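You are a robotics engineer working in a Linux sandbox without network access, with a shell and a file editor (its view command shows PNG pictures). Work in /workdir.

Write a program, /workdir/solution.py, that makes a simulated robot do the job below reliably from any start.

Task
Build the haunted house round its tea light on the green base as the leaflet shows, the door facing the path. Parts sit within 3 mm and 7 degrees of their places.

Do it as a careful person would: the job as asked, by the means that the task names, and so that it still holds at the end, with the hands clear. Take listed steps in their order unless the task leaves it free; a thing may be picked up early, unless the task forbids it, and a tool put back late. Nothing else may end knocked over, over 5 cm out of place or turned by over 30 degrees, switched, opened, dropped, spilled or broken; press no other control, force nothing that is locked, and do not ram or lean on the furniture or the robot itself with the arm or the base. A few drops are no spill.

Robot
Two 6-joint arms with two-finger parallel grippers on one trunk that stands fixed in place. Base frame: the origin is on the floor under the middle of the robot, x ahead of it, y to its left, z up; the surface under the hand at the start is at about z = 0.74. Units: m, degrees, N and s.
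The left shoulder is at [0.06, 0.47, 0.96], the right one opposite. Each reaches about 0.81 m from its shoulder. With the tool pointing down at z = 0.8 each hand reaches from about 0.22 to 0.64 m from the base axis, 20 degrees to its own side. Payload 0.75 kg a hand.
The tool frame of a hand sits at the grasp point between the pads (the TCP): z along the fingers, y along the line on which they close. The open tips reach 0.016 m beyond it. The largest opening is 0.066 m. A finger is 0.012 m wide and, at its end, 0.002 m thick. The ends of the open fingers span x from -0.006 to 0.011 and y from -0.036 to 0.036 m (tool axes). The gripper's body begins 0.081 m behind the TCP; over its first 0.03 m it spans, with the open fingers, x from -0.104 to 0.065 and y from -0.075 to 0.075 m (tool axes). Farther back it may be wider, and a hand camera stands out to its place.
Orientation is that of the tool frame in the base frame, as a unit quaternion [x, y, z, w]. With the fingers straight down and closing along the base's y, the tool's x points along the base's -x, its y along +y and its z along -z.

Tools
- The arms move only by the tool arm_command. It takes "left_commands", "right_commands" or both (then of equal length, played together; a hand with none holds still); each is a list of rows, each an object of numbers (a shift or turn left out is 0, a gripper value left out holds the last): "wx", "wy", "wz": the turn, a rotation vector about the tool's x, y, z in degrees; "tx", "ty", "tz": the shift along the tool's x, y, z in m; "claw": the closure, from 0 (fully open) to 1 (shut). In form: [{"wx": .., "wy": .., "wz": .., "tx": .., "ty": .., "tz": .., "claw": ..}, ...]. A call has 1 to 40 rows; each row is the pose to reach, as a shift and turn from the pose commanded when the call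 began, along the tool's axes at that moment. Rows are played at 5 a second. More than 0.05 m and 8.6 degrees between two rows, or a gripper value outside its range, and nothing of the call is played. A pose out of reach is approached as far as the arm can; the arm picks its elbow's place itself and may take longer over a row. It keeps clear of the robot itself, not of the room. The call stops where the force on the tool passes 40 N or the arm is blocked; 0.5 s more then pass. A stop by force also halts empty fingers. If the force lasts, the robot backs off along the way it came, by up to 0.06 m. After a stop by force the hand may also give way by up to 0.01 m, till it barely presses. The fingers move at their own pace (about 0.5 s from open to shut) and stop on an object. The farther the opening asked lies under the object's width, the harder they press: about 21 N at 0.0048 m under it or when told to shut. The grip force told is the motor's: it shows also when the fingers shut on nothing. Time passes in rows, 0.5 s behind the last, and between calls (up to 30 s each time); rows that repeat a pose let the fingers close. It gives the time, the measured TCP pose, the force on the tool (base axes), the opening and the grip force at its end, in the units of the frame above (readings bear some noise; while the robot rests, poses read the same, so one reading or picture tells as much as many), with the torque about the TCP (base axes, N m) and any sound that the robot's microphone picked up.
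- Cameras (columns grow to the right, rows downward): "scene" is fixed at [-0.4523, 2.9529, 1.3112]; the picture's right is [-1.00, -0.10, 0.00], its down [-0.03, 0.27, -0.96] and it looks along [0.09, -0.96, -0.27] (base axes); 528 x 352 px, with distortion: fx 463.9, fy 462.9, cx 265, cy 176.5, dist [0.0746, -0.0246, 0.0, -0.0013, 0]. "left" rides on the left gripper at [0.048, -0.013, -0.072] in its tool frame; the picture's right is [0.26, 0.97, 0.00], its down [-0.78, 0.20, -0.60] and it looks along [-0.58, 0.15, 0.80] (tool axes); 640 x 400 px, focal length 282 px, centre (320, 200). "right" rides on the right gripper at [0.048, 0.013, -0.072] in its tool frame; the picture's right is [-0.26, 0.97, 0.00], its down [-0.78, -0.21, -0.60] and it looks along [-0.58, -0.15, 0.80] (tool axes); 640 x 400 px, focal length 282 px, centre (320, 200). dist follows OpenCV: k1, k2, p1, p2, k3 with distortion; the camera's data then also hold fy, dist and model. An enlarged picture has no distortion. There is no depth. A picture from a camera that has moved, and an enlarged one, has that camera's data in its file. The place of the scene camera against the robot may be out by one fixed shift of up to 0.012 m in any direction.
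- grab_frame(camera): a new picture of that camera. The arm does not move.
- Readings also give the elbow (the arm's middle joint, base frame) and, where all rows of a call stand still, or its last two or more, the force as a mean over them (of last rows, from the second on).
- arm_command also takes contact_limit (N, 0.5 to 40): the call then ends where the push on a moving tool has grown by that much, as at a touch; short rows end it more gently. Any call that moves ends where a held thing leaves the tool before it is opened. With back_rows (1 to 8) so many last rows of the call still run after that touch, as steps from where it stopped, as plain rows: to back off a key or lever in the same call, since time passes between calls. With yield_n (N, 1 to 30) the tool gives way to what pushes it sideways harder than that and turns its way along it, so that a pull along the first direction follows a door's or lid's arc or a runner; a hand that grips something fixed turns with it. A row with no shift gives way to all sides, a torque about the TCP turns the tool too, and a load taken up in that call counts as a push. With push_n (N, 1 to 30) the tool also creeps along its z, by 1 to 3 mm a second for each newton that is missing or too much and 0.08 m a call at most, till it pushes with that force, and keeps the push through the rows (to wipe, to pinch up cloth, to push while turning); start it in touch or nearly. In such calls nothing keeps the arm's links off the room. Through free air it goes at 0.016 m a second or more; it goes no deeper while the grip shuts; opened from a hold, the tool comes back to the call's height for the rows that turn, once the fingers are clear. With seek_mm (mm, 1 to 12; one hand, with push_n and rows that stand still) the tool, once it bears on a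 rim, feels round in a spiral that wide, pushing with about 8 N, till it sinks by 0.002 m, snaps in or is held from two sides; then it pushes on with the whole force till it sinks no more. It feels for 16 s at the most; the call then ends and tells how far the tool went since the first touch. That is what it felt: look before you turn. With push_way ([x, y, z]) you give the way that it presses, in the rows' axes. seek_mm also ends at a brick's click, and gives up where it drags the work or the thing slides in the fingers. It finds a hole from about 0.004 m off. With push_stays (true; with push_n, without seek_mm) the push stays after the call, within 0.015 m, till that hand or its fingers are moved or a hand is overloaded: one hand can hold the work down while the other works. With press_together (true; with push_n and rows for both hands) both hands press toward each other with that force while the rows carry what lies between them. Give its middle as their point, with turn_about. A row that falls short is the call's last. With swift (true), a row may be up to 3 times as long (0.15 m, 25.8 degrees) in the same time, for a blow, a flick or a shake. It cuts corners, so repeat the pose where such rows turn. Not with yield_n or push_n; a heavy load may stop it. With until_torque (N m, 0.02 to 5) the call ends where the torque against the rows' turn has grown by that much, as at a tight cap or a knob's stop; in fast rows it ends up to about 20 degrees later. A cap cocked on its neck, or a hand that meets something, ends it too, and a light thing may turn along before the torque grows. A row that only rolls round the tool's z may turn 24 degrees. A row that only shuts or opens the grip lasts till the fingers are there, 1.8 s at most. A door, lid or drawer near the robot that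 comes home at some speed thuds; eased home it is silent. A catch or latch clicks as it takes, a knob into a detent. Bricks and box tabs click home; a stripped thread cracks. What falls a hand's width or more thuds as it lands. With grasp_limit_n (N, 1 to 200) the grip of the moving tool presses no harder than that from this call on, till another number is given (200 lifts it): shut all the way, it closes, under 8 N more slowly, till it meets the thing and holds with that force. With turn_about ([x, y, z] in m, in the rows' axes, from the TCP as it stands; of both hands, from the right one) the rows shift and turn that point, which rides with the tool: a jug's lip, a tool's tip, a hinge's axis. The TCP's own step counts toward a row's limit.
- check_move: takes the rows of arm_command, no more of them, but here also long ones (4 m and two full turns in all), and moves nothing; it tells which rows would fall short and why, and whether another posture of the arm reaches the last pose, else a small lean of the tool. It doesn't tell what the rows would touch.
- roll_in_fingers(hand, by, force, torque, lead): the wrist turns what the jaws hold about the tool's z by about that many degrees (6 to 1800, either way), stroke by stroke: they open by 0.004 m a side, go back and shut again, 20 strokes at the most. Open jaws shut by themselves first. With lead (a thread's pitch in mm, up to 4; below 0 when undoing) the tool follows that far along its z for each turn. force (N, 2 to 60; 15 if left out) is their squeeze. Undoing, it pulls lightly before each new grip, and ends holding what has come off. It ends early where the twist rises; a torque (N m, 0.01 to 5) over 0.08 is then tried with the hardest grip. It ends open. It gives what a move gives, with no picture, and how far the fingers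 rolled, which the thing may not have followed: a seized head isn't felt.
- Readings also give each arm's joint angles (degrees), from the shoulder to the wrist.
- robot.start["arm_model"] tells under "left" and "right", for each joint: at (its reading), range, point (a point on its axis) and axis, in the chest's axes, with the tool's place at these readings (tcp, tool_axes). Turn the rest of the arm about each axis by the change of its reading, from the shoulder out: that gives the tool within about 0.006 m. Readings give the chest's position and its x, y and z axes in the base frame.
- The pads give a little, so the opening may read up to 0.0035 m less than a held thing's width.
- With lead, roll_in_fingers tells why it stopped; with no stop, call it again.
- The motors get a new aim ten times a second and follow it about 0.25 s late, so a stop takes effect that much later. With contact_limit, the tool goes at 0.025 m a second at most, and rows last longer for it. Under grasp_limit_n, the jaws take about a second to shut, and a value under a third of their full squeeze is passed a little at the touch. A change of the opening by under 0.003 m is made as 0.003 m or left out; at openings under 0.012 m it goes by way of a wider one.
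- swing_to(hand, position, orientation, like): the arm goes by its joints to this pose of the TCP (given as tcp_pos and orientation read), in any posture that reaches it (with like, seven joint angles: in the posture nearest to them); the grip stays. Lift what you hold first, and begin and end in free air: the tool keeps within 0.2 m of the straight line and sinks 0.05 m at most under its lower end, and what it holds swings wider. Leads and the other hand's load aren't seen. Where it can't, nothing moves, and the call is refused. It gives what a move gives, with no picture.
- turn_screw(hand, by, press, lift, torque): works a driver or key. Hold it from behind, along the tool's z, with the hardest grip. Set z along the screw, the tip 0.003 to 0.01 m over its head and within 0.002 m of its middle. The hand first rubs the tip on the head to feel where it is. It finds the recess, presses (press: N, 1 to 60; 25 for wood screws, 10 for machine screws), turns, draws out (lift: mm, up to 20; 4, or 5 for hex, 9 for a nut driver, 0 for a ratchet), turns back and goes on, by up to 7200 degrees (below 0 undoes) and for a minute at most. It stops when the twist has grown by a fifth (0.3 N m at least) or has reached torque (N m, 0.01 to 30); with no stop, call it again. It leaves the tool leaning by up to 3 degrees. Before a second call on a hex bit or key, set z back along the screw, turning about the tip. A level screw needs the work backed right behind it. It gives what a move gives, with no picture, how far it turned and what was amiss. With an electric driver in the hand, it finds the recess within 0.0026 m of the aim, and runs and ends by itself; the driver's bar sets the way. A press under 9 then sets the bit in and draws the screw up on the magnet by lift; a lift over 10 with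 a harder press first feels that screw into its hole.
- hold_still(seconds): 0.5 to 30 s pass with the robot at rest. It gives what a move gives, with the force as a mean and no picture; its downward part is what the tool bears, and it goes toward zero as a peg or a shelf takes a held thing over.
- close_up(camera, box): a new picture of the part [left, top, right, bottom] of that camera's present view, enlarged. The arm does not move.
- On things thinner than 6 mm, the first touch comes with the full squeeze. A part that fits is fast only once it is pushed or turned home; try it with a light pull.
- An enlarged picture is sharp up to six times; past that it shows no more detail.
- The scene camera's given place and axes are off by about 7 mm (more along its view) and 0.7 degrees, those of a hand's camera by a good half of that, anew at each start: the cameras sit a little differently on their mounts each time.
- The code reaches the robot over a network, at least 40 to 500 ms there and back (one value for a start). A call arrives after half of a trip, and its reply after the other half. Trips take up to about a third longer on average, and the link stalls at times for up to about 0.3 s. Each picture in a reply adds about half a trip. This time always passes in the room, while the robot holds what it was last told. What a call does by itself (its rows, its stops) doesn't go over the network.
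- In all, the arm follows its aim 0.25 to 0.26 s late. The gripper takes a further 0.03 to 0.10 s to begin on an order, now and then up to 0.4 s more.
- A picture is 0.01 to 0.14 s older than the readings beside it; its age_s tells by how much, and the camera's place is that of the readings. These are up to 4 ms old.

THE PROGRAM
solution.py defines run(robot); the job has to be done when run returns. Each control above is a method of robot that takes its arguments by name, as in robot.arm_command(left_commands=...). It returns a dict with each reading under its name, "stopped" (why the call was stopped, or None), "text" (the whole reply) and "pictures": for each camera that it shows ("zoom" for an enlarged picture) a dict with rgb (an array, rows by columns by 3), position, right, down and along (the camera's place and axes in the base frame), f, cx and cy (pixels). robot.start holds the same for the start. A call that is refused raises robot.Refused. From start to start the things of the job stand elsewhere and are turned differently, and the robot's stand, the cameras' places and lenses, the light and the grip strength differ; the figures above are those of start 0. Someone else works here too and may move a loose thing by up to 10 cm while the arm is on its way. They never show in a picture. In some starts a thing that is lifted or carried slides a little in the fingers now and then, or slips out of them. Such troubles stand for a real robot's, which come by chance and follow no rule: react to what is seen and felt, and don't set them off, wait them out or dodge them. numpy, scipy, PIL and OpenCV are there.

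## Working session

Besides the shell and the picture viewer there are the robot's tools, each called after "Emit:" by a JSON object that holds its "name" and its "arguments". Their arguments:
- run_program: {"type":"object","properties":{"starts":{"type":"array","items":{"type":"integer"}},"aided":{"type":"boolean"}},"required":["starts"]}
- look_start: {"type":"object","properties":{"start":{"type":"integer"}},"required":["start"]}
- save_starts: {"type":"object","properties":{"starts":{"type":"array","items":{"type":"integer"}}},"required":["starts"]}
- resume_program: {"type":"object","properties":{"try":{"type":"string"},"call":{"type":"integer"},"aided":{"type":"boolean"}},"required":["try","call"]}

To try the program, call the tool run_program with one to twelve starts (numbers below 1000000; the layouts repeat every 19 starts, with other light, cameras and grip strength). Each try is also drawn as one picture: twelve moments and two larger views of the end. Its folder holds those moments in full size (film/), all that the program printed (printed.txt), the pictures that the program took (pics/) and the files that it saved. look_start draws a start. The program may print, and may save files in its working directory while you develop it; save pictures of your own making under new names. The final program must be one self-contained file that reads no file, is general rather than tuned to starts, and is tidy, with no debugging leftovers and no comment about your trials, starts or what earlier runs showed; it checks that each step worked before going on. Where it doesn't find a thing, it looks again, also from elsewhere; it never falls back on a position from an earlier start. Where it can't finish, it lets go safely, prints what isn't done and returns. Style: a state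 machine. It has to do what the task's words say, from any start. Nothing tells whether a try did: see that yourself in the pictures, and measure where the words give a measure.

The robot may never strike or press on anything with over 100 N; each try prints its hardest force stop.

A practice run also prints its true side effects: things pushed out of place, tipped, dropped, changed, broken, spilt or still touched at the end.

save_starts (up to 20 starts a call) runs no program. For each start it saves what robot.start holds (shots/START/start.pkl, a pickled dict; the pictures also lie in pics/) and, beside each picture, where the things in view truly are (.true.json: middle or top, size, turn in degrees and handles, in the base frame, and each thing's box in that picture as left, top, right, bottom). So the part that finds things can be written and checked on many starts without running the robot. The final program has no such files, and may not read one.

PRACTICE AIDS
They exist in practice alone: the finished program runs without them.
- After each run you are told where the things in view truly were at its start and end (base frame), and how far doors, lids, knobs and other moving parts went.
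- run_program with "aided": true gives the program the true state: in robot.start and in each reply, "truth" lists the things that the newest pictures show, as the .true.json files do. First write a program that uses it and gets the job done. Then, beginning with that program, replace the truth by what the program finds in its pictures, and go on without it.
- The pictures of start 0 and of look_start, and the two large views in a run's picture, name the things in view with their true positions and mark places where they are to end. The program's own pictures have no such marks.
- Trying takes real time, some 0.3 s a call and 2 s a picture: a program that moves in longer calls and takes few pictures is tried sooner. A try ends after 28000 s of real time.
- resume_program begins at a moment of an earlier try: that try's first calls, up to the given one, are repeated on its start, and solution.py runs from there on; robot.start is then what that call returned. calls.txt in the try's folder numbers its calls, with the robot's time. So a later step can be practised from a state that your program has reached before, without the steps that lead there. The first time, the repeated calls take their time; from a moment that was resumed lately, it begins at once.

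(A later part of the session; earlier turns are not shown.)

```bash
cd /workdir/src; cat g_room.py; cat e_vis.py
```

```text
from f_arm import *
#---
# ---------------------------------------------------------------- the room

class Thing:
    """A thing at a place on its parent: a holder, a part of the house, an arm, or else the room."""

    def __init__(self, kind, place=None, parent=None):
        self.kind, self.shape, self.place, self.parent = kind, kind.shape, place, parent
        self.berth = 8 * MM if kind is LEAFLET else 0
        self.lost = place is None
        self.seat = None

    @property
    def pose(self):
        return self.parent.pose @ self.place if self.parent else self.place

    @property
    def root(self):
        """The thing at the bottom of its stack."""
        return self.parent.root if isinstance(self.parent, Thing) else self

    def under(self, other):
        """Whether this is the other thing or bears it."""
        return other is self or isinstance(other.parent, Thing) and self.under(other.parent)

    def put(self, pose, parent=None):
        self.parent, self.seat, self.lost = parent, None, False
        self.correct(pose)

    def correct(self, pose):
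        self.place = inv(self.parent.pose) @ pose if self.parent else pose

    def settle(self, seat):
        self.place, self.parent, self.seat, self.lost = seat.spot, seat.support, seat, False
        return self

    def lose(self):
        self.put(self.pose)
        self.lost = True

    def points(self, most=40):
        balls = self.kind.balls
        return apply(self.pose, balls[np.linspace(0, len(balls) - 1, most).astype(int), :3])


class Seat:
    """Where a part is to go: a spot on a support, or on the table if that is None."""

    def __init__(self, kind, support, spot, entry=0.0):
        self.kind, self.support, self.spot, self.entry = kind, support, spot, entry

    @property
    def pose(self):
        return self.support.pose @ self.spot if self.support else self.spot


class Room:
    """What is known of the things, the arms and the table."""

    CELL = 5 * MM
    AXES = np.arange(0.15, 0.85, CELL), np.arange(-0.62, 0.62, CELL)

    def __init__(self, arms):
        self.arms = arms
        self.things = [Thing(kind) for kind in (BASE, LEAFLET, WALL_RACK, POST_RACK, STOREY, ROOF, LIGHT, CHIMNEY, CHIMNEY)]
        self.base, self.leaflet = self.things[:2]
        self.slots = [Seat(kind, rack, place, 10 * MM) for rack in self.things for kind, place in RACKED.get(rack.kind, [])]
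        self.things += [Thing(slot.kind).settle(slot) for slot in self.slots]
        self.steps = [[Seat(kind, self.every(support)[0], place, kind.entry) for kind, support, place in step]
                      for step in STEPS]
        self.cells = level(grid(*self.AXES), TABLE)
        self.bare = np.zeros([len(axis) for axis in self.AXES], bool)
        self.clutter = np.full(self.bare.shape, 0.025)          # how high unknown things may stand

    def every(self, kind):
        return [thing for thing in self.things if thing.kind is kind]

    def empty(self, seats):
        return [seat for seat in seats if all(thing.seat is not seat for thing in self.things)]

    def steps_left(self):
        return [self.empty(step) for step in self.steps if self.empty(step)]

    def spare(self, kind):
        """The things of this kind that aren't yet part of the house."""
        return [thing for thing in self.every(kind) if not any(thing.seat in step for step in self.steps)]

    @contextlib.contextmanager
    def supposing(self):
        """Whatever is done to the things within is forgotten afterwards."""
        states = [dict(vars(thing)) for thing in self.things]
        yield
        for thing, state in zip(self.things, states):
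            vars(thing).update(state)

    def other(self, arm):
        return self.arms[arm is self.arms[0]]

    def solids(self, without=()):
        return [thing for thing in self.things if not thing.root.lost and thing not in without]

    def stack(self, bottom, without=()):
        """A thing and all that it bears, but for the stacks of these others."""
        return [thing for thing in self.things if bottom.under(thing) and not thing.lost or thing is bottom
                if not any(other is not bottom and bottom.under(other) and other.under(thing) for other in without)]

    def whole(self, bottom, without=()):
        """The shape and the colours of such a stack."""
        shape, stack = Shape(), self.stack(bottom, without)
        for thing in stack:
            local = np.eye(4)
            step = thing
            while step is not bottom:
                local, step = step.place @ local, step.parent
            shape.join(thing.shape, local)
        return shape, sorted({colour for thing in stack for colour in thing.kind.colours})

    def gaps(self, points, radii, bodies):
        """The least gap between each set of balls and the table or these bodies."""
        gap = points[..., 2] - TABLE - (radii > 0.01) * self.read(self.clutter, points)
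        low, high = points.reshape(-1, 3).min(0) - 0.1, points.reshape(-1, 3).max(0) + 0.1
        for body in bodies:
            shape, pose = body.shape, body.pose
            middle = apply(pose, shape.middle)
            if norm(middle - np.clip(middle, low, high)) < shape.radius:
                gap = np.minimum(gap, shape.clearance(apply(inv(pose), points)) - body.berth)
        return (gap - radii).min(-1)

    def clearance(self, arm, postures):
        """How clear the arm is of all else; it keeps high and near while things are unknown."""
        points, radii = arm.chain.body(postures, arm.balls())
        gap = self.gaps(points, radii, self.solids([arm.load]) + [self.other(arm)])
        if any(thing.lost for thing in self.things):
            gap = np.minimum(gap, (points[..., 2] - radii).min(-1) - TABLE - 0.09)
        if self.leaflet.lost:
            gap = np.minimum(gap, 0.6 - (points[..., 0] + radii).max(-1))
        return gap

    def places(self):
        """Points all over the table and the plates on it."""
        places = self.cells.copy()
        for plate in self.solids():
            if plate.kind in PLATES:
                places[plate.shape.clearance(apply(inv(plate.pose), places + 5 * MM * UP)) < 0, 2] += 14 * MM
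        return places

    def chart(self, pictures):
        """Notes where these pictures show the table bare, or a known thing on it."""
        for picture in pictures:
            seen = picture.among([self.leaflet] * (not self.leaflet.lost)).sees(self.cells)
            self.bare.ravel()[seen] |= picture.shows(['table'], picture.project(self.cells[seen]))
        self.bare |= self.distances(self.solids([self.leaflet])) < 0.02
        self.clutter = np.where(self.leeway([]) < 0.025, 0.025, 0.002)

    def distances(self, things):
        """A map of how far the cells of the table are from these things."""
        covered = np.zeros(self.bare.shape, np.uint8)
        for thing in things:
            cv2.fillConvexPoly(covered, cv2.convexHull(self.cell_of(apply(thing.pose, thing.shape.corners))[:, ::-1]), 1)
        return cv2.distanceTransform(1 - covered, cv2.DIST_L2, 5) * self.CELL

    def leeway(self, things):
        """The same, but also from all that isn't bare table."""
        bare = cv2.morphologyEx(self.bare.astype(np.uint8), cv2.MORPH_CLOSE, np.ones((5, 5)))
        bare[[0, -1]] = bare[:, [0, -1]] = 0
        return np.minimum(cv2.distanceTransform(bare, cv2.DIST_L2, 5) * self.CELL, self.distances(things))

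    def cell_of(self, points):
        cells = (points[..., :2] - [axis[0] for axis in self.AXES]) / self.CELL
        return np.clip(cells.round(), 0, np.subtract(self.bare.shape, 1)).astype(np.int32)

    def read(self, chart, points):
        cells = self.cell_of(points)
        return chart[cells[..., 0], cells[..., 1]]
from d_kit import *
#---
# ---------------------------------------------------------------- pictures

# Hue (degrees), saturation and brightness of each colour, taking the table for white.
COLOURS = {'green': ((75, 130), (0.33, 1), (0.15, 9)), 'purple': ((240, 305), (0.24, 1), (0.1, 9)),
           'red': ((-15, 10), (0.42, 1), (0.2, 9)), 'brown': ((8, 35), (0.28, 1), (0.1, 0.7)),
           'orange': ((12, 60), (0.3, 1), (0.4, 9)), 'dark': ((-40, 320), (0, 0.5), (0, 0.45)),
           'grey': ((-40, 320), (0, 0.2), (0.3, 0.8)), 'cream': ((-40, 320), (0, 0.3), (1.1, 9)),
           'table': ((-40, 320), (0, 0.17), (0.62, 1.25))}
WORKTOP = np.array([[0.2, -0.56], [0.78, 0.56]])


class View:
    """What a hand camera sees from one pose of its tool."""

    def __init__(self, tool, mount, fingers):
        self.f, self.centre, self.size = FOCAL, np.array([319.5, 199.5]), np.array([640, 400])
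        self.fingers, self.blockers = fingers, []
        self.put(tool, mount)

    def put(self, tool, mount):
        self.tool, self.camera = tool, tool @ mount
        self.eye, self.inward = self.camera[:3, 3], inv(self.camera)

    def among(self, bodies):
        """The same view with these bodies in the way, too."""
        view = copy.copy(self)
        view.blockers = self.blockers + [(body.shape, body.pose) for body in bodies]
        return view

    def project(self, points):
        P = apply(self.inward, points)
        return P[..., :2] / np.maximum(P[..., 2:], 1e-3) * self.f + self.centre

    def onto(self, uv, height=TABLE):
        """Where the rays through these pixels come down to a height, or else end far off."""
        xy = (np.asarray(uv, float) - self.centre) / self.f
        rays = xy @ self.camera[:3, :2].T + self.camera[:3, 2]
        return self.eye + rays / np.maximum(rays[..., 2:] / (height - self.eye[2]), 0.5)

    def scale(self, point):
        """Pixels to the metre at this point."""
        return self.f / np.maximum(apply(self.inward, point)[..., 2], 0.02)

    def sees(self, points):
        uv = self.project(points)
        seen = ((uv >= 3) & (uv <= self.size - 4)).all(-1) & (apply(self.inward, points)[:, 2] > 0.02)
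        for shape, pose in [(self.fingers, self.tool)] + self.blockers:
            if seen.any():
                back = inv(pose)
                margin = MM if shape is self.fingers else 0.2 * MM
                seen[seen] = ~shape.hides(apply(back, self.eye), apply(back, points[seen]), margin)
        return seen

    def edge_points(self, shape, pose, spacing=6.0):
        """Points on the shape's visible edges (own frame), their normals in the picture,
        and whether they lie on its outline, where the normal points outward."""
        eye = apply(inv(pose), self.eye)
        a, b, n1, n2 = shape.edges.transpose(1, 0, 2)
        sight = unit(eye - (a + b) / 2)
        f1, f2 = (n1 * sight).sum(1), (n2 * sight).sum(1)
        outline = (f1 > 0) != (f2 > 0)
        shown = outline | (shape.marked & (np.minimum(f1, f2) > 0.1))
        run = self.project(apply(pose, b)) - self.project(apply(pose, a))
        due = np.where(shown & (norm(run) > 0.7), np.minimum(norm(run), 1500) / spacing, 0)
        count = np.diff(np.r_[0, np.cumsum(due)].round()).astype(int)
        k = np.repeat(np.arange(len(a)), count)
        s = (np.arange(len(k)) - np.repeat(np.cumsum(count) - count, count) + 0.5) / count[k]
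        points = a[k] + s[:, None] * (b - a)[k]
        seen = self.sees(apply(pose, points))
        seen[seen] = ~shape.hides(eye, points[seen], -0.3 * MM)
        k, points = k[seen], points[seen]
        normals = unit(run)[k][:, ::-1] * [1, -1]
        outward = self.project(apply(pose, points + 1e-4 * (n1 + n2)[k])) - self.project(apply(pose, points))
        normals[(outward * normals).sum(1) < 0] *= -1
        return points, normals, outline[k]

    def rates(self, pose, points, normals):
        """How fast these edge points move along their normals as the pose is twisted."""
        seen = self.inward @ pose
        P = apply(seen, points)
        grad = np.c_[normals, -(P[:, :2] * normals).sum(1) / P[:, 2]] * (self.f / P[:, 2:]) @ seen[:3, :3]
        return np.c_[grad, np.cross(points, grad)]

    def jitter(self, pose):
        """The covariance that the doubt about the camera's own pose lends to a pose seen by it."""
        lever = adjoint(inv(pose) @ self.camera)
        return lever @ spread(0.2, 0.05) @ lever.T


class Picture(View):
    def __init__(self, data, side, q, tool, mount, fingers, white):
        super().__init__(tool, mount, fingers)
        self.side, self.q = side, q
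        self.rgb = np.ascontiguousarray(np.asarray(data['rgb'])[..., :3])
        self.f, self.centre = float(data['f']), np.array([data['cx'], data['cy']], float) - 0.5
        self.size = np.array(self.rgb.shape[1::-1])
        self.smooth = cv2.GaussianBlur(self.rgb.astype(np.float32), (0, 0), 0.8)
        self.white = self.table_colour(white)
        self.hsv = cv2.cvtColor(cv2.GaussianBlur(self.smooth, (0, 0), 0.8) / self.white, cv2.COLOR_RGB2HSV)
        self.hsv[self.hsv[..., 0] > 320, 0] -= 360
        self.hsv[..., 2] /= self.shade()

    def pixels(self, step):
        return np.stack(np.meshgrid(*[np.arange(step // 2, n, step) for n in self.size]), -1)

    def colour_at(self, uv):
        return cv2.remap(self.smooth, uv.astype(np.float32), None, cv2.INTER_LINEAR, borderMode=cv2.BORDER_REPLICATE)

    def table_colour(self, earlier):
        uv = self.pixels(8)
        at = self.onto(uv)[..., :2]
        colours = self.colour_at(uv)[((at > WORKTOP[0]) & (at < WORKTOP[1])).all(-1)]
        ratios = colours / earlier
        pale = colours[(ratios.min(1) > 0.7 * ratios.max(1)) & (ratios.max(1) > 0.55)]
        return np.median(pale[pale.sum(1) >= np.median(pale.sum(1))], 0) if len(pale) > 200 else earlier

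    def shade(self):
        """How bright the table is round each pixel."""
        bright = self.hsv[4::8, 4::8, 2]
        pale = np.float32((self.hsv[4::8, 4::8, 1] < 0.17) & (bright > 0.55))
        weight, total = (cv2.GaussianBlur(image, (0, 0), self.f / 80) + 0.02 for image in (pale, pale * bright))
        return cv2.resize(total / weight, tuple(self.size))

    def mask(self, colours):
        return np.any([cv2.inRange(self.hsv, *np.array(COLOURS[name], float).T) for name in colours], 0)

    def shows(self, colours, uv):
        """Which of these pixels have one of the colours."""
        u, v = np.clip(uv.round().astype(int), 0, self.size - 1).T
        return self.mask(colours)[v, u]

    def hints(self, shape, colours, places):
        """The few among these places on the table where such a thing may stand, the likeliest first."""
        uv = self.pixels(4)
        free = self.sees(self.onto(uv).reshape(-1, 3)).reshape(uv.shape[:2]).astype(np.uint8)
        free = cv2.resize(cv2.erode(free, np.ones((3, 3))), tuple(self.size), interpolation=cv2.INTER_NEAREST)
        sums = np.dstack([cv2.integral(free), cv2.integral(free * self.mask(colours))])
        middles = places + UP * shape.middle[2]
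        at, half = self.project(middles), 0.6 * shape.radius * self.scale(middles)[:, None]

        def box(half):
            (a, b), (c, d) = np.clip([at - half, at + half], 0, self.size).round().astype(int).transpose(0, 2, 1)
            return sums[d, c] - sums[d, a] - sums[b, c] + sums[b, a]

        inner, ring = box(half), box(1.9 * half) - box(1.2 * half)
        score = inner[:, 1] / (inner[:, 0] + 1) - 1.5 * ring[:, 1] / (ring[:, 0] + 1)
        score[inner[:, 0] < 2.4 * half[:, 0] ** 2] = 0
        found = []
        while score.max() > 0.1 and len(found) < 3:
            found.append(places[score.argmax()])
            score[norm(places - found[-1]) < shape.radius] = 0
        return found

    def steps(self, uv, normals, reach):
        """The strongest steps of colour across each point: offsets (px) and strengths."""
        t = np.arange(-reach - 2, reach + 3.0)
        line = uv[:, None] + t[:, None] * normals[:, None]
        colour = sum(self.colour_at(line + k * normals[:, None, ::-1] * [1, -1]) for k in (-1.5, 0, 1.5)) / 3
        g = norm(colour[:, 2:] - colour[:, :-2]) / 2
        left, mid, right = g[:, :-2], g[:, 1:-1], g[:, 2:]
        peak = np.where((mid > left) & (mid >= right) & (mid > 1.5), mid, 0)
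        offset = t[2:-2] + 0.5 * (left - right) / np.minimum(left - 2 * mid + right, -1e-6)
        best = np.argsort(-peak, 1)[:, :4]
        return np.take_along_axis(offset, best, 1), np.take_along_axis(peak, best, 1)


class Trace:
    """A shape's edge points in one picture, each with the steps of colour near it."""

    def __init__(self, picture, shape, pose, reach):
        self.picture = picture
        self.spacing = np.clip(shape.radius * picture.scale(apply(pose, shape.middle)) / 12, 2, 6)
        self.points, self.normals, _ = picture.edge_points(shape, pose, self.spacing)
        if len(self.points):
            self.uv = picture.project(apply(pose, self.points))
            self.offsets, strengths = picture.steps(self.uv, self.normals, reach)
            self.trust = strengths / (strengths + 5) * np.sqrt(strengths / np.maximum(strengths[:, :1], 1e-6))

    def misfit(self, pose, scale):
        """How far each point lies from its likeliest step (px), and how much that counts."""
        moved = ((self.picture.project(apply(pose, self.points)) - self.uv) * self.normals).sum(1)
        errors = moved[:, None] - self.offsets
        weights = self.trust * np.clip(1 - (errors / scale) ** 2, 0, 1) ** 2
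        return errors[np.arange(len(errors)), weights.argmax(1)], weights.max(1)


class Fit:
    """A shape's pose in some pictures; it is expected near a pose that is good to `cov`."""

    def __init__(self, pictures, shape, pose, cov, expected=None):
        self.pictures, self.shape, self.pose, self.cov = pictures, shape, pose, cov
        self.expected, self.prior = pose if expected is None else expected, np.linalg.inv(cov)
        self.count = self.met = 0               # edge points looked for, and found

    @property
    def share(self):
        return self.met / (self.count + 4)

    @property
    def good(self):
        return self.share > 0.62 and self.count > 30

    @property
    def worth(self):
        return (self.met / (self.count + 4) - 0.55) * np.sqrt(self.count)

    def tint(self, colours):
        """How much of the shape's rim has these colours in the first picture."""
        picture = self.pictures[0]
        points, normals, outline = picture.edge_points(self.shape, self.pose, 3)
        inside = picture.project(apply(self.pose, points)) - 2.5 * normals
        return picture.shows(colours, inside[outline]).sum() / (outline.sum() + 1)


def fit_edges(fits, doubt):
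    """Moves the shapes, which may be off by `doubt`, till their edges lie on those of the
    pictures. All cameras but the first may give a little."""
    cameras = [picture.camera for picture in fits[0].pictures]
    drifts = np.zeros((len(cameras), 6))
    prior = block_diag(*[fit.prior for fit in fits], *[np.linalg.inv(spread(1, 0.15) * (1 if k else 1e-6))
                                                       for k in range(len(cameras))])
    first = int(np.clip(doubt * fits[0].pictures[0].scale(fits[0].pose[:3, 3]), 4, 24))

    def seen(i, k):
        return cameras[k] @ twist(drifts[k]) @ inv(cameras[k]) @ fits[i].pose

    for reach in sorted({first, (first + 4) // 2, (first + 12) // 4, 4, 3}, reverse=True):
        traces = [(i, k, Trace(picture, fit.shape, seen(i, k), reach))
                  for i, fit in enumerate(fits) for k, picture in enumerate(fit.pictures)]
        for scale in np.array([1.3, 1.0, 0.75, 0.55, 0.5]) * reach:
            H = prior.copy()
            g = prior @ np.r_[[untwist(inv(fit.expected) @ fit.pose) for fit in fits], drifts].ravel()
            tally = np.zeros((len(fits), 2), int)
            for i, k, trace in traces:
                if len(trace.points):
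                    pose = seen(i, k)
                    e, w = trace.misfit(pose, scale)
                    J = trace.picture.rates(pose, trace.points, trace.normals)
                    J = np.c_[J, J @ adjoint(inv(pose) @ cameras[k])]
                    weighted = J.T * w * trace.spacing / 1.5 / scale ** 2
                    used = np.r_[6 * i + np.arange(6), 6 * (len(fits) + k) + np.arange(6)]
                    H[np.ix_(used, used)] += weighted @ J
                    g[used] += weighted @ e
                    tally[i] += len(e), ((w > 0.08) & (np.abs(e) < 1.2)).sum()
            cov = np.linalg.inv(H)
            steps = -(cov @ g).reshape(-1, 6)
            drifts += steps[len(fits):]
            for i, fit in enumerate(fits):
                fit.pose, fit.cov = fit.pose @ twist(steps[i]), cov[6 * i:6 * i + 6, 6 * i:6 * i + 6]
                fit.count, fit.met = tally[i]
    return fits


def search(picture, shape, colours, poses, window):
    """Slides the shape on the level by up to `window` from each of these poses, which lie
    together. Returns (score, pose) for each, the best first."""
    middle = apply(poses[0], shape.middle)
    scale = picture.scale(middle)
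    cell = max(1.0, shape.radius * scale / 32)
    n = int(np.ceil(window * scale / cell))
    half = int(1.6 * shape.radius * scale / cell) + 5
    corner = picture.project(middle) - (half + n) * cell
    if not np.all(np.abs(corner) < 3000):
        return []
    warp = np.c_[np.eye(2), -corner] / cell
    size = (2 * (half + n) + 1,) * 2
    small, tint = (cv2.warpAffine(cv2.GaussianBlur(image, (0, 0), 0.45 * cell), warp, size,
                                  borderMode=cv2.BORDER_REPLICATE)
                   for image in (picture.smooth, picture.mask(colours).astype(np.float32)))
    gy, gx = np.gradient(small, axis=(0, 1))
    across = np.array([norm(gx * np.cos(a) + gy * np.sin(a)) for a in np.arange(8) * np.pi / 8], np.float32)
    most = across.max(0) + 1e-6
    answers = [cv2.blur(cv2.dilate(a, np.ones((3, 3))), (3, 3)) for a in (across / most) ** 8 * most ** 2 / (most ** 2 + 25)]
    windows = sliding_window_view(np.array(answers + [tint]), (2 * n + 1,) * 2, (1, 2))

    def mean(layer, at):
        u, v = np.clip(at.round().astype(int) - n, 0, 2 * half).T
        return windows[layer, v, u].sum(0) / (len(at) + 6)

    found = []
    for pose in poses:
        points, normals, outline = picture.edge_points(shape, pose, 2.5 * cell)
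        at = (picture.project(apply(pose, points)) - corner) / cell
        way = np.round(np.arctan2(normals[:, 1], normals[:, 0]) * 8 / np.pi).astype(int) % 8
        score = mean(way, at) + 0.4 * mean(8, (at - 1.5 * normals)[outline]) - 0.2 * mean(8, (at + 2 * normals)[outline])
        v, u = np.unravel_index(score.argmax(), score.shape)
        here = apply(pose, shape.middle)
        there = picture.onto(picture.project(here) + (np.array([u, v]) - n) * cell, here[2])
        found.append((float(score.max()), shift(there - here) @ pose))
    return sorted(found, key=lambda f: -f[0])


def find(picture, shape, colours, poses, window, doubts):
    """The best fit that a search from these poses leads to; `doubts` as for level_spread."""
    fits = [fit_edges([Fit([picture], shape, pose, level_spread(pose, *doubts))], shape.radius / 10)[0]
            for _, pose in search(picture, shape, colours, poses, window)[:4]]
    return max(fits, key=lambda fit: fit.worth, default=Fit([picture], shape, poses[0], np.eye(6)))
```

```bash
cd /workdir/src; cat h_plan.py
```

```text
from g_room import *
#---
# ---------------------------------------------------------------- planning

SAFE = 0.022                                    # the least gap on a free way
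HOPEFUL = 6.0                                   # the cost of a move from which no way on is known
RISES = np.array([[0], [0.02], [0.06]])         # heights at which a way in from above is checked


def strain(merit):
    """The cost of a merit, which is 1 at best and 0 at the limit of what can be done."""
    return np.where(merit > 0, (1 - np.minimum(merit, 1)) ** 2, np.inf)


def stretch(arm, tools, rises=RISES):
    """The cost for an arm of taking these tool frames and of rising from them."""
    merit = np.min([ease(arm.chain.joints(raised(tools, rise[0]))) for rise in rises], 0)
    return strain(merit) + 0.1 * (lean_of(tools @ frame(DOWN)) / (45 * DEG)) ** 2


class Move:
    """A way to bring a thing to a seat; the thing's frame is to be turned by `turn` first."""

    def __init__(self, cost=np.inf, arm=None, thing=None, seat=None, turn=None, grip=None, width=0.0, slack=0.0):
        self.cost, self.arm, self.thing, self.seat = cost, arm, thing, seat
        self.turn, self.grip, self.width, self.opening = turn, grip, width, min(width + slack, WIDEST)

    @property
    def pick(self):
        return self.thing.pose @ self.turn @ self.grip

    def __bool__(self):
        return bool(self.cost < np.inf)

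    def __lt__(self, other):
        return self.cost < other.cost


class Planner:
    LOOSE, TIGHT = 11 * MM, 5 * MM              # how much wider than a thing the fingers open

    def __init__(self, room):
        self.room = room
        self.chance = np.random.default_rng(0)

    # ---- grips

    def tightness(self, tools, openings, bodies, held=None, wanted=True):
        """The cost of the open hand's nearness to these bodies; the held one it may just miss."""
        cost = np.full(tools.shape[:-2], np.inf)
        for opening in np.unique(openings):
            some = np.broadcast_to((openings == opening) & wanted, cost.shape)
            if some.any():
                balls = hand_balls(min(opening, WIDEST))
                points = apply(raised(tools[some], RISES), balls[:, :3])
                merit = self.room.gaps(points, balls[:, 3], bodies) / (6 * MM)
                if held:
                    own = held.shape.clearance(apply(inv(held.pose), points)) - balls[:, 3]
                    merit = np.minimum(merit, own.min(-1) / (1.5 * MM))
                cost[some] = strain(merit.min(0))
        return cost

    def picks(self, thing, slack, without=()):
        """The grips for each of a thing's like turns, and what they cost each arm."""
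        kind, bodies = thing.kind, self.room.solids([thing, *without])
        plain = thing.pose @ kind.turns[:, None] @ kind.grips
        tools = above(plain, apply(thing.pose, thing.shape.corners)[:, 2].min() + 2 * MM)
        lifted = strain(1 - (tools - plain)[..., 2, 3] / (10 * MM))
        costs = np.array([stretch(arm, tools) for arm in self.room.arms]) + lifted + kind.costs
        costs += self.tightness(tools, kind.widths + slack, bodies, thing, costs.min(0) < np.inf)
        return thing, slack, inv(thing.pose @ kind.turns)[:, None] @ tools, costs + 0.4 * (slack < self.LOOSE)

    def best_move(self, picks, seat):
        """The best way to fill the seat by one of these picks."""
        kind, best = seat.kind, Move()
        tools = above(seat.pose @ kind.grips, TABLE + 2 * MM)
        reach = np.array([stretch(arm, tools, np.r_[RISES, [[seat.entry + 0.04]]]) for arm in self.room.arms])
        for thing, slack, grips, costs in picks:
            costs = costs + reach[:, None]
            costs += self.tightness(tools, kind.widths + slack, self.room.solids([thing]), Thing(kind, seat.pose),
                                    costs.min((0, 1)) < best.cost)
            a, k, g = np.unravel_index(costs.argmin(), costs.shape)
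            best = min(best, Move(costs[a, k, g], self.room.arms[a], thing, seat, kind.turns[k], grips[k, g],
                                  kind.widths[g], slack))
        return best

    def direct_moves(self, seats, things=None):
        """The best move for each of these seats."""
        moves = [Move()] * len(seats)
        for slack in (self.LOOSE, self.TIGHT):
            for kind in dict.fromkeys(seat.kind for seat, move in zip(seats, moves) if move.cost > 0.7):
                picks = [self.picks(thing, slack) for thing in things or self.room.spare(kind)]
                moves = [min(move, self.best_move(picks, seat)) if seat.kind is kind else move
                         for seat, move in zip(seats, moves)]
        return moves

    def next_move(self, seats):
        """The move for that one of the seats which is hardest to fill."""
        return max(filter(None, self.direct_moves(seats)), default=Move())

    def clearings(self, thing, kept_free=()):
        """Points of bare table that have room for a thing, well away from these others."""
        room, cells, found = self.room, self.room.cells, []
        free = np.minimum(room.leeway(room.solids([thing])), room.distances(kept_free) - 0.02).ravel() - thing.shape.radius
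        for side in SIDES:
            awkward = np.abs(norm(cells[:, :2] - SHOULDER[side][:2]) - 0.42)
            score = 4 * np.minimum(free, 0.04) - np.maximum(awkward, 0.05) - 0.15 * norm(cells - thing.pose[:3, 3])
            score[free < 0.01] = -np.inf
            for _ in range(2):
                if score.max() > -np.inf:
                    found.append(cells[score.argmax()])
                    score[norm(cells - found[-1]) < 0.08] = -np.inf
        return found

    def move_aside(self, thing, kept_free):
        """The move that sets a thing down out of the way of these others."""
        yaws = yaw_of(thing.pose) + np.radians([0, -30, 30])
        seats = [Seat(thing.kind, None, frame(rz(yaw), at)) for at in self.clearings(thing, kept_free) for yaw in yaws]
        return min(self.direct_moves(seats, [thing]), default=Move())

    def stops(self, thing):
        """Seats for setting a part down a while: in its holder, or on the table, where tall ones lie."""
        room, kind = self.room, thing.kind
        rests = [rest for rest in kind.rests if apply(rest, kind.shape.corners)[:, 2].max() < 0.04 or kind is STOREY]
        return [slot for slot in room.empty(room.slots) if slot.kind is kind] + [
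            Seat(kind, None, frame(rz(yaw), at) @ rest)
            for at in self.clearings(thing) for rest in rests for yaw in np.radians(np.arange(0, 360, 45))]

    def detour(self, seats):
        """The move that sets a part down so that it can be taken anew."""
        room, best = self.room, Move()
        for thing in dict.fromkeys(thing for seat in seats for thing in room.spare(seat.kind)):
            moves = sorted(filter(None, self.direct_moves(self.stops(thing), [thing])))
            for move in moves[::len(moves) // 16 + 1]:
                with room.supposing():
                    thing.settle(move.seat)
                    onward = min(self.direct_moves([seat for seat in seats if seat.kind is thing.kind], [thing]))
                move.cost += min(onward.cost, HOPEFUL + lean_of(move.seat.pose))
                best = min(best, move)
        return best

    def onward(self, arm, seats, slack):
        """The best way to bring what the arm holds to one of these seats."""
        thing, best = arm.load, Move()
        grips, balls = inv(thing.place @ thing.kind.turns), hand_balls(min(arm.opening + slack, WIDEST))
        for seat in seats:
            if seat.kind is thing.kind:
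                tools = raised(seat.pose @ grips, np.r_[RISES, [[seat.entry + 0.04]]])
                gaps = self.room.gaps(apply(tools, balls[:, :3]), balls[:, 3], self.room.solids([thing]))
                costs = strain(ease(arm.chain.joints(tools)).min(0) + 0.05) + strain(gaps.min(0) / (6 * MM) + 0.4)
                costs += 0.3 * (np.arange(len(grips)) > 0)
                k = costs.argmin()
                best = min(best, Move(costs[k], arm, thing, seat, thing.kind.turns[k], grips[k], arm.opening, slack))
        return best

    # ---- the building site

    def building_costs(self, sites):
        """About how hard it would be to finish the house with the base at each of these sites."""
        room, total = self.room, np.zeros(len(sites))
        house, frames = [room.base], {BASE: np.eye(4)}
        for step in room.steps:
            taken, built = [thing for thing in room.things if thing.kind in frames], list(house)
            for seat in step:
                frames[seat.kind] = frames[seat.support.kind] @ seat.spot
                house.append(Thing(seat.kind, room.base.pose @ frames[seat.kind]))
            picks = {kind: [self.picks(thing, self.LOOSE, taken)[3].min(1) for thing in room.spare(kind)]
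                     for kind in {seat.kind for seat in step}}
            for seat in room.empty(step):
                kind, place = seat.kind, frames[seat.support.kind] @ seat.spot
                part = Thing(kind, room.base.pose @ place)
                costs = np.array(picks[kind]) + self.tightness(part.pose @ kind.grips, kind.widths + self.LOOSE, built, part)
                best = np.full((len(costs), len(sites)), 3.0)
                for a, arm in enumerate(room.arms):
                    some = costs[:, a].min(0) < 2
                    reach = stretch(arm, sites[:, None] @ (place @ kind.grips[some]), RISES[::2])
                    best = np.minimum(best, (costs[:, a][:, None, some] + reach).min(-1, initial=3))
                total += (best ** 1.5).mean(0)
        return total

    def slides(self):
        """Ways to slide the base, the most promising first: the effort, its poses, and what lies in the way."""
        room, here = self.room, self.room.base.pose
        now = np.r_[here[:2, 3], yaw_of(here)]
        goals = grid(np.arange(0.28, 0.58, 0.02), np.arange(-0.1, 0.2, 0.02), now[2] + np.radians(np.arange(-120, 121, 15)))
        ways = np.linspace(now, np.r_[[now], goals], 12, axis=1)
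        ways = frame(rz(ways[..., 2]), ways * [1, 1, 0] + TABLE * UP)
        corners = level(rect(186, 146), 0) * MM
        rim = np.concatenate([np.linspace(a, b, 14, False) for a, b in zip(corners, np.roll(corners, 1, 0))])

        def gaps(chart):
            gap = room.read(chart, apply(ways, rim)).min(-1)
            return gap[:, -1], gap.min(1) >= np.minimum(0.014, gap[:, 0] - 2 * MM)

        others = [thing for thing in room.solids([room.base]) if thing.parent is None]
        loose = [thing for thing in others if len(thing.kind.grips)]
        gap, free = gaps(room.leeway([thing for thing in others if thing not in loose]))
        ways, gap = ways[free], gap[free]
        blocked = np.array([~gaps(room.distances([thing]))[1] for thing in loose]).reshape(len(loose), len(ways))
        moved = untwist(inv(ways[:, 0]) @ ways[:, -1])
        effort = 2 * norm(moved[:, :3]) + 0.12 * norm(moved[:, 3:])
        effort += 0.3 * (effort > MM) + 0.3 * blocked.sum(0) + 0.3 * strain(gap / 0.035 + 0.01)
        cost = effort + self.building_costs(ways[:, -1])
        while cost.min() < np.inf:
            k = cost.argmin()
            yield effort[k], ways[k], [thing for thing, row in zip(loose, blocked) if row[k]]
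            apart = untwist(inv(ways[k, -1]) @ ways[:, -1])
            cost[(norm(apart[:, :3]) < 0.035) & (norm(apart[:, 3:]) < 20 * DEG)] = np.inf

    def slide_move(self, way):
        """The best hold on the base for sliding it through these poses."""
        room, tools = self.room, way[[0, 4, 8, -1], None] @ BASE.grips
        costs = np.array([stretch(arm, tools).max(0) for arm in room.arms]) + BASE.costs
        house = [thing for thing in room.stack(room.base) if thing is not room.base]
        for bodies, some in ((room.solids([room.base, *house]), tools), (house, tools[:1])):
            costs += self.tightness(some, BASE.widths + self.TIGHT, bodies, None, costs.min(0) < np.inf).max(0)
        a, g = np.unravel_index(costs.argmin(), costs.shape)
        move = Move(costs[a, g], room.arms[a], room.base, Seat(BASE, None, way[-1]), np.eye(4), BASE.grips[g],
                    BASE.widths[g], self.TIGHT)
        move.way = way
        return move

    def rehearse(self, way, blockers):
        """The moves that clear this way and slide the base along it, and the cost of all from there on."""
        room, moves, cost = self.room, [], 0.0
        with room.supposing():
            for thing in blockers + [room.base] * (not np.allclose(way[0], way[-1])):
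                moves.append(self.slide_move(way) if thing is room.base else
                             self.move_aside(thing, [Thing(BASE, pose) for pose in way]))
                if moves[-1]:
                    thing.settle(moves[-1].seat)
            while all(moves) and room.steps_left():
                seats = room.steps_left()[0]
                move = self.next_move(seats)
                cost += min(move.cost, 3) ** 1.5
                (move.thing if move else room.spare(seats[0].kind)[0]).settle(move.seat if move else seats[0])
        return moves, cost + sum(move.cost for move in moves)

    def arrangement(self):
        """The moves that bring the base to the best site for building."""
        best, rehearsed = (np.inf, []), 0
        for effort, way, blockers in itertools.islice(self.slides(), 60):
            moves, cost = self.rehearse(way, blockers)
            best = min(best, (effort + cost, moves), key=lambda pair: pair[0])
            rehearsed += cost < np.inf
            if rehearsed >= np.clip(best[0] - 1.5, 1, 6):
                break
        return best[1]

    # ---- ways

    def way_up(self, arm, posture, gap=SAFE, least=0.0):
        """Postures straight up from this one, at least that far, till the arm is that clear."""
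        heights = np.arange(0, 0.2, 0.01)
        postures = arm.chain.joints(raised(arm.chain.tool(posture), heights))
        postures = postures[:max(np.cumprod(ease(postures) > min(ease(posture), 0) - 0.15).sum(), 1)]
        clearance = self.room.clearance(arm, postures)
        enough = (clearance >= gap) & (heights[:len(postures)] >= least)
        return postures[:1 + (enough.argmax() if enough.any() else (clearance + 0.02 * heights[:len(postures)]).argmax())]

    def route(self, arm, start, goal):
        """The postures through which a free way leads from start to goal."""
        needed = min(SAFE, self.room.clearance(arm, np.array([start, goal])).min()) - 4 * MM
        lift = np.array([0, -8 * DEG, 0, 0, 0, 0])
        routes = [[start + a * lift, goal + b * lift] for a, b in sorted(grid(range(4), range(4)).tolist(), key=sum)]
        for _ in range(60):
            via = (start + goal) / 2 + self.chance.normal(size=6) * np.radians([20, 10, 20, 30, 25, 30]) + 3 * lift
            routes.append([start + lift, via, goal + lift])
        for vias in routes:
            corners = np.array([start, *vias, goal])
            dense = [np.linspace(a, b, int(np.abs(b - a).max() / (2.5 * DEG)) + 2) for a, b in zip(corners, corners[1:])]
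            if (ease(np.array(vias)).min() > min(ease(start), ease(goal), 0) - 0.1
                    and self.room.clearance(arm, np.concatenate(dense)).min() >= needed):
                return corners[1:]
        raise Trouble(f'the {arm.side} arm finds no free way')

    def rise(self, arm, least=0.0):
        up = self.way_up(arm, arm.q, SAFE, least)[1:]
        if len(up):
            arm.travel(up, 0.015)

    def go(self, arm, goal):
        """Moves the arm up out of a tight place, over to the goal, and down into it."""
        if np.abs(goal - arm.q).max() > 0.5 * DEG:
            self.rise(arm)
            down = self.way_up(arm, goal)[::-1]
            arm.travel(self.route(arm, arm.q, down[0]))
            if len(down) > 1:
                arm.travel(down[1:], 0.015)

    # ---- lookouts

    def lookout(self, arm, points, distances, without=(), worker=None, used=()):
        """How well these points can be seen at best, and the posture for it. It shuns the eye
        points `used` and the other arm's postures `worker`, the last of which may block the view."""
        room, other, middle = self.room, self.room.other(arm), points.mean(0)
        postures = np.r_[[arm.q], arm.chain.lookouts(middle, distances, (25, 38, 52, 68))]
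        effort = 0.1 * np.abs(postures - arm.q).max(1) + 0.1 * (np.arange(len(postures)) > 0)
        tried = np.unique(np.r_[np.argsort(effort)[:80], self.chance.permutation(len(postures))[:240]])
        clear = room.clearance(arm, postures[tried]) > np.where(tried > 0, SAFE + 0.01, SAFE - 0.01)
        blocker = other.shape, other.pose
        if worker is not None:
            theirs, their_radii = other.chain.body(worker, hand_balls(WIDEST)[:20])
            mine, my_radii = arm.chain.body(postures[tried], hand_balls(WIDEST)[[0, 5, 10, 12, 15, 16, 17, 20, 21]])
            apart = cdist(mine.reshape(-1, 3), theirs.reshape(-1, 3)) - np.tile(their_radii, len(worker))
            clear &= (apart.min(1).reshape(len(tried), -1) - my_radii).min(1) > 0.11
            blocker = other.shape_at(worker[-1]), other.chain.tool(worker[-1])
        best = -np.inf, None
        for k in sorted(tried[clear], key=lambda k: effort[k]):
            view = arm.view(postures[k])
            bonus = -effort[k] - 2 * max(norm(view.eye - middle) - distances[1], 0)
            bonus -= sum(max(1 - norm(view.eye - eye) / 0.18, 0) for eye in used)
            if 1 + bonus > best[0]:
                view = view.among(room.solids(without))
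                view.blockers.append(blocker)
                best = max(best, (view.sees(points).mean() + bonus, postures[k]), key=lambda pair: pair[0])
        return best

    def watch(self, move, used=()):
        """Takes the idle arm out of the other's way, to where it sees the seat."""
        arm, idle = move.arm, self.room.other(move.arm)
        ends = arm.chain.joints(raised(np.array([move.pick, move.seat.pose @ move.grip]), np.array([[0.1], [0.02]])))
        worker = np.r_[np.linspace(*ends[0], 6), ends[1]]
        points = Thing(move.thing.kind, raised(move.seat.pose, move.seat.entry)).points(24)
        points[::2] += 0.03 * UP
        _, posture = self.lookout(idle, points, (0.3, 0.38, 0.46), [move.thing], worker, used)
        self.go(idle, overviews(idle)[0] if posture is None else posture)

    def hover(self, move):
        """The posture over a pick from which the hand's own camera sees the thing best."""
        arm, points = move.arm, move.thing.points()
        starts = arm.chain.joints(move.pick @ shift(np.outer([0, -0.025, -0.05], UP)))
        postures = [self.way_up(arm, q, least=0.02)[-1] for k, q in enumerate(starts) if k == 0 or ease(q) > 0]
        return max(postures, key=lambda q: round(arm.view(q).sees(points).mean(), 1))


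def overviews(arm):
    """Postures high over the table's near edge from which an arm sees its half of the table."""
    eyes = np.array([(0.16, 0.40, 0.42), (0.42, 0.42, 0.39), (0.26, 0.20, 0.36), (0.18, 0.12, 0.42)])
    aims = np.array([(0.42, 0.36, 0), (0.50, 0.08, 0), (0.68, 0.10, 0.05), (0.42, 0.04, 0)])
    return arm.chain.looking(*(points * [1, OUTWARD[arm.side], 1] + TABLE * UP for points in (eyes, aims)))
```

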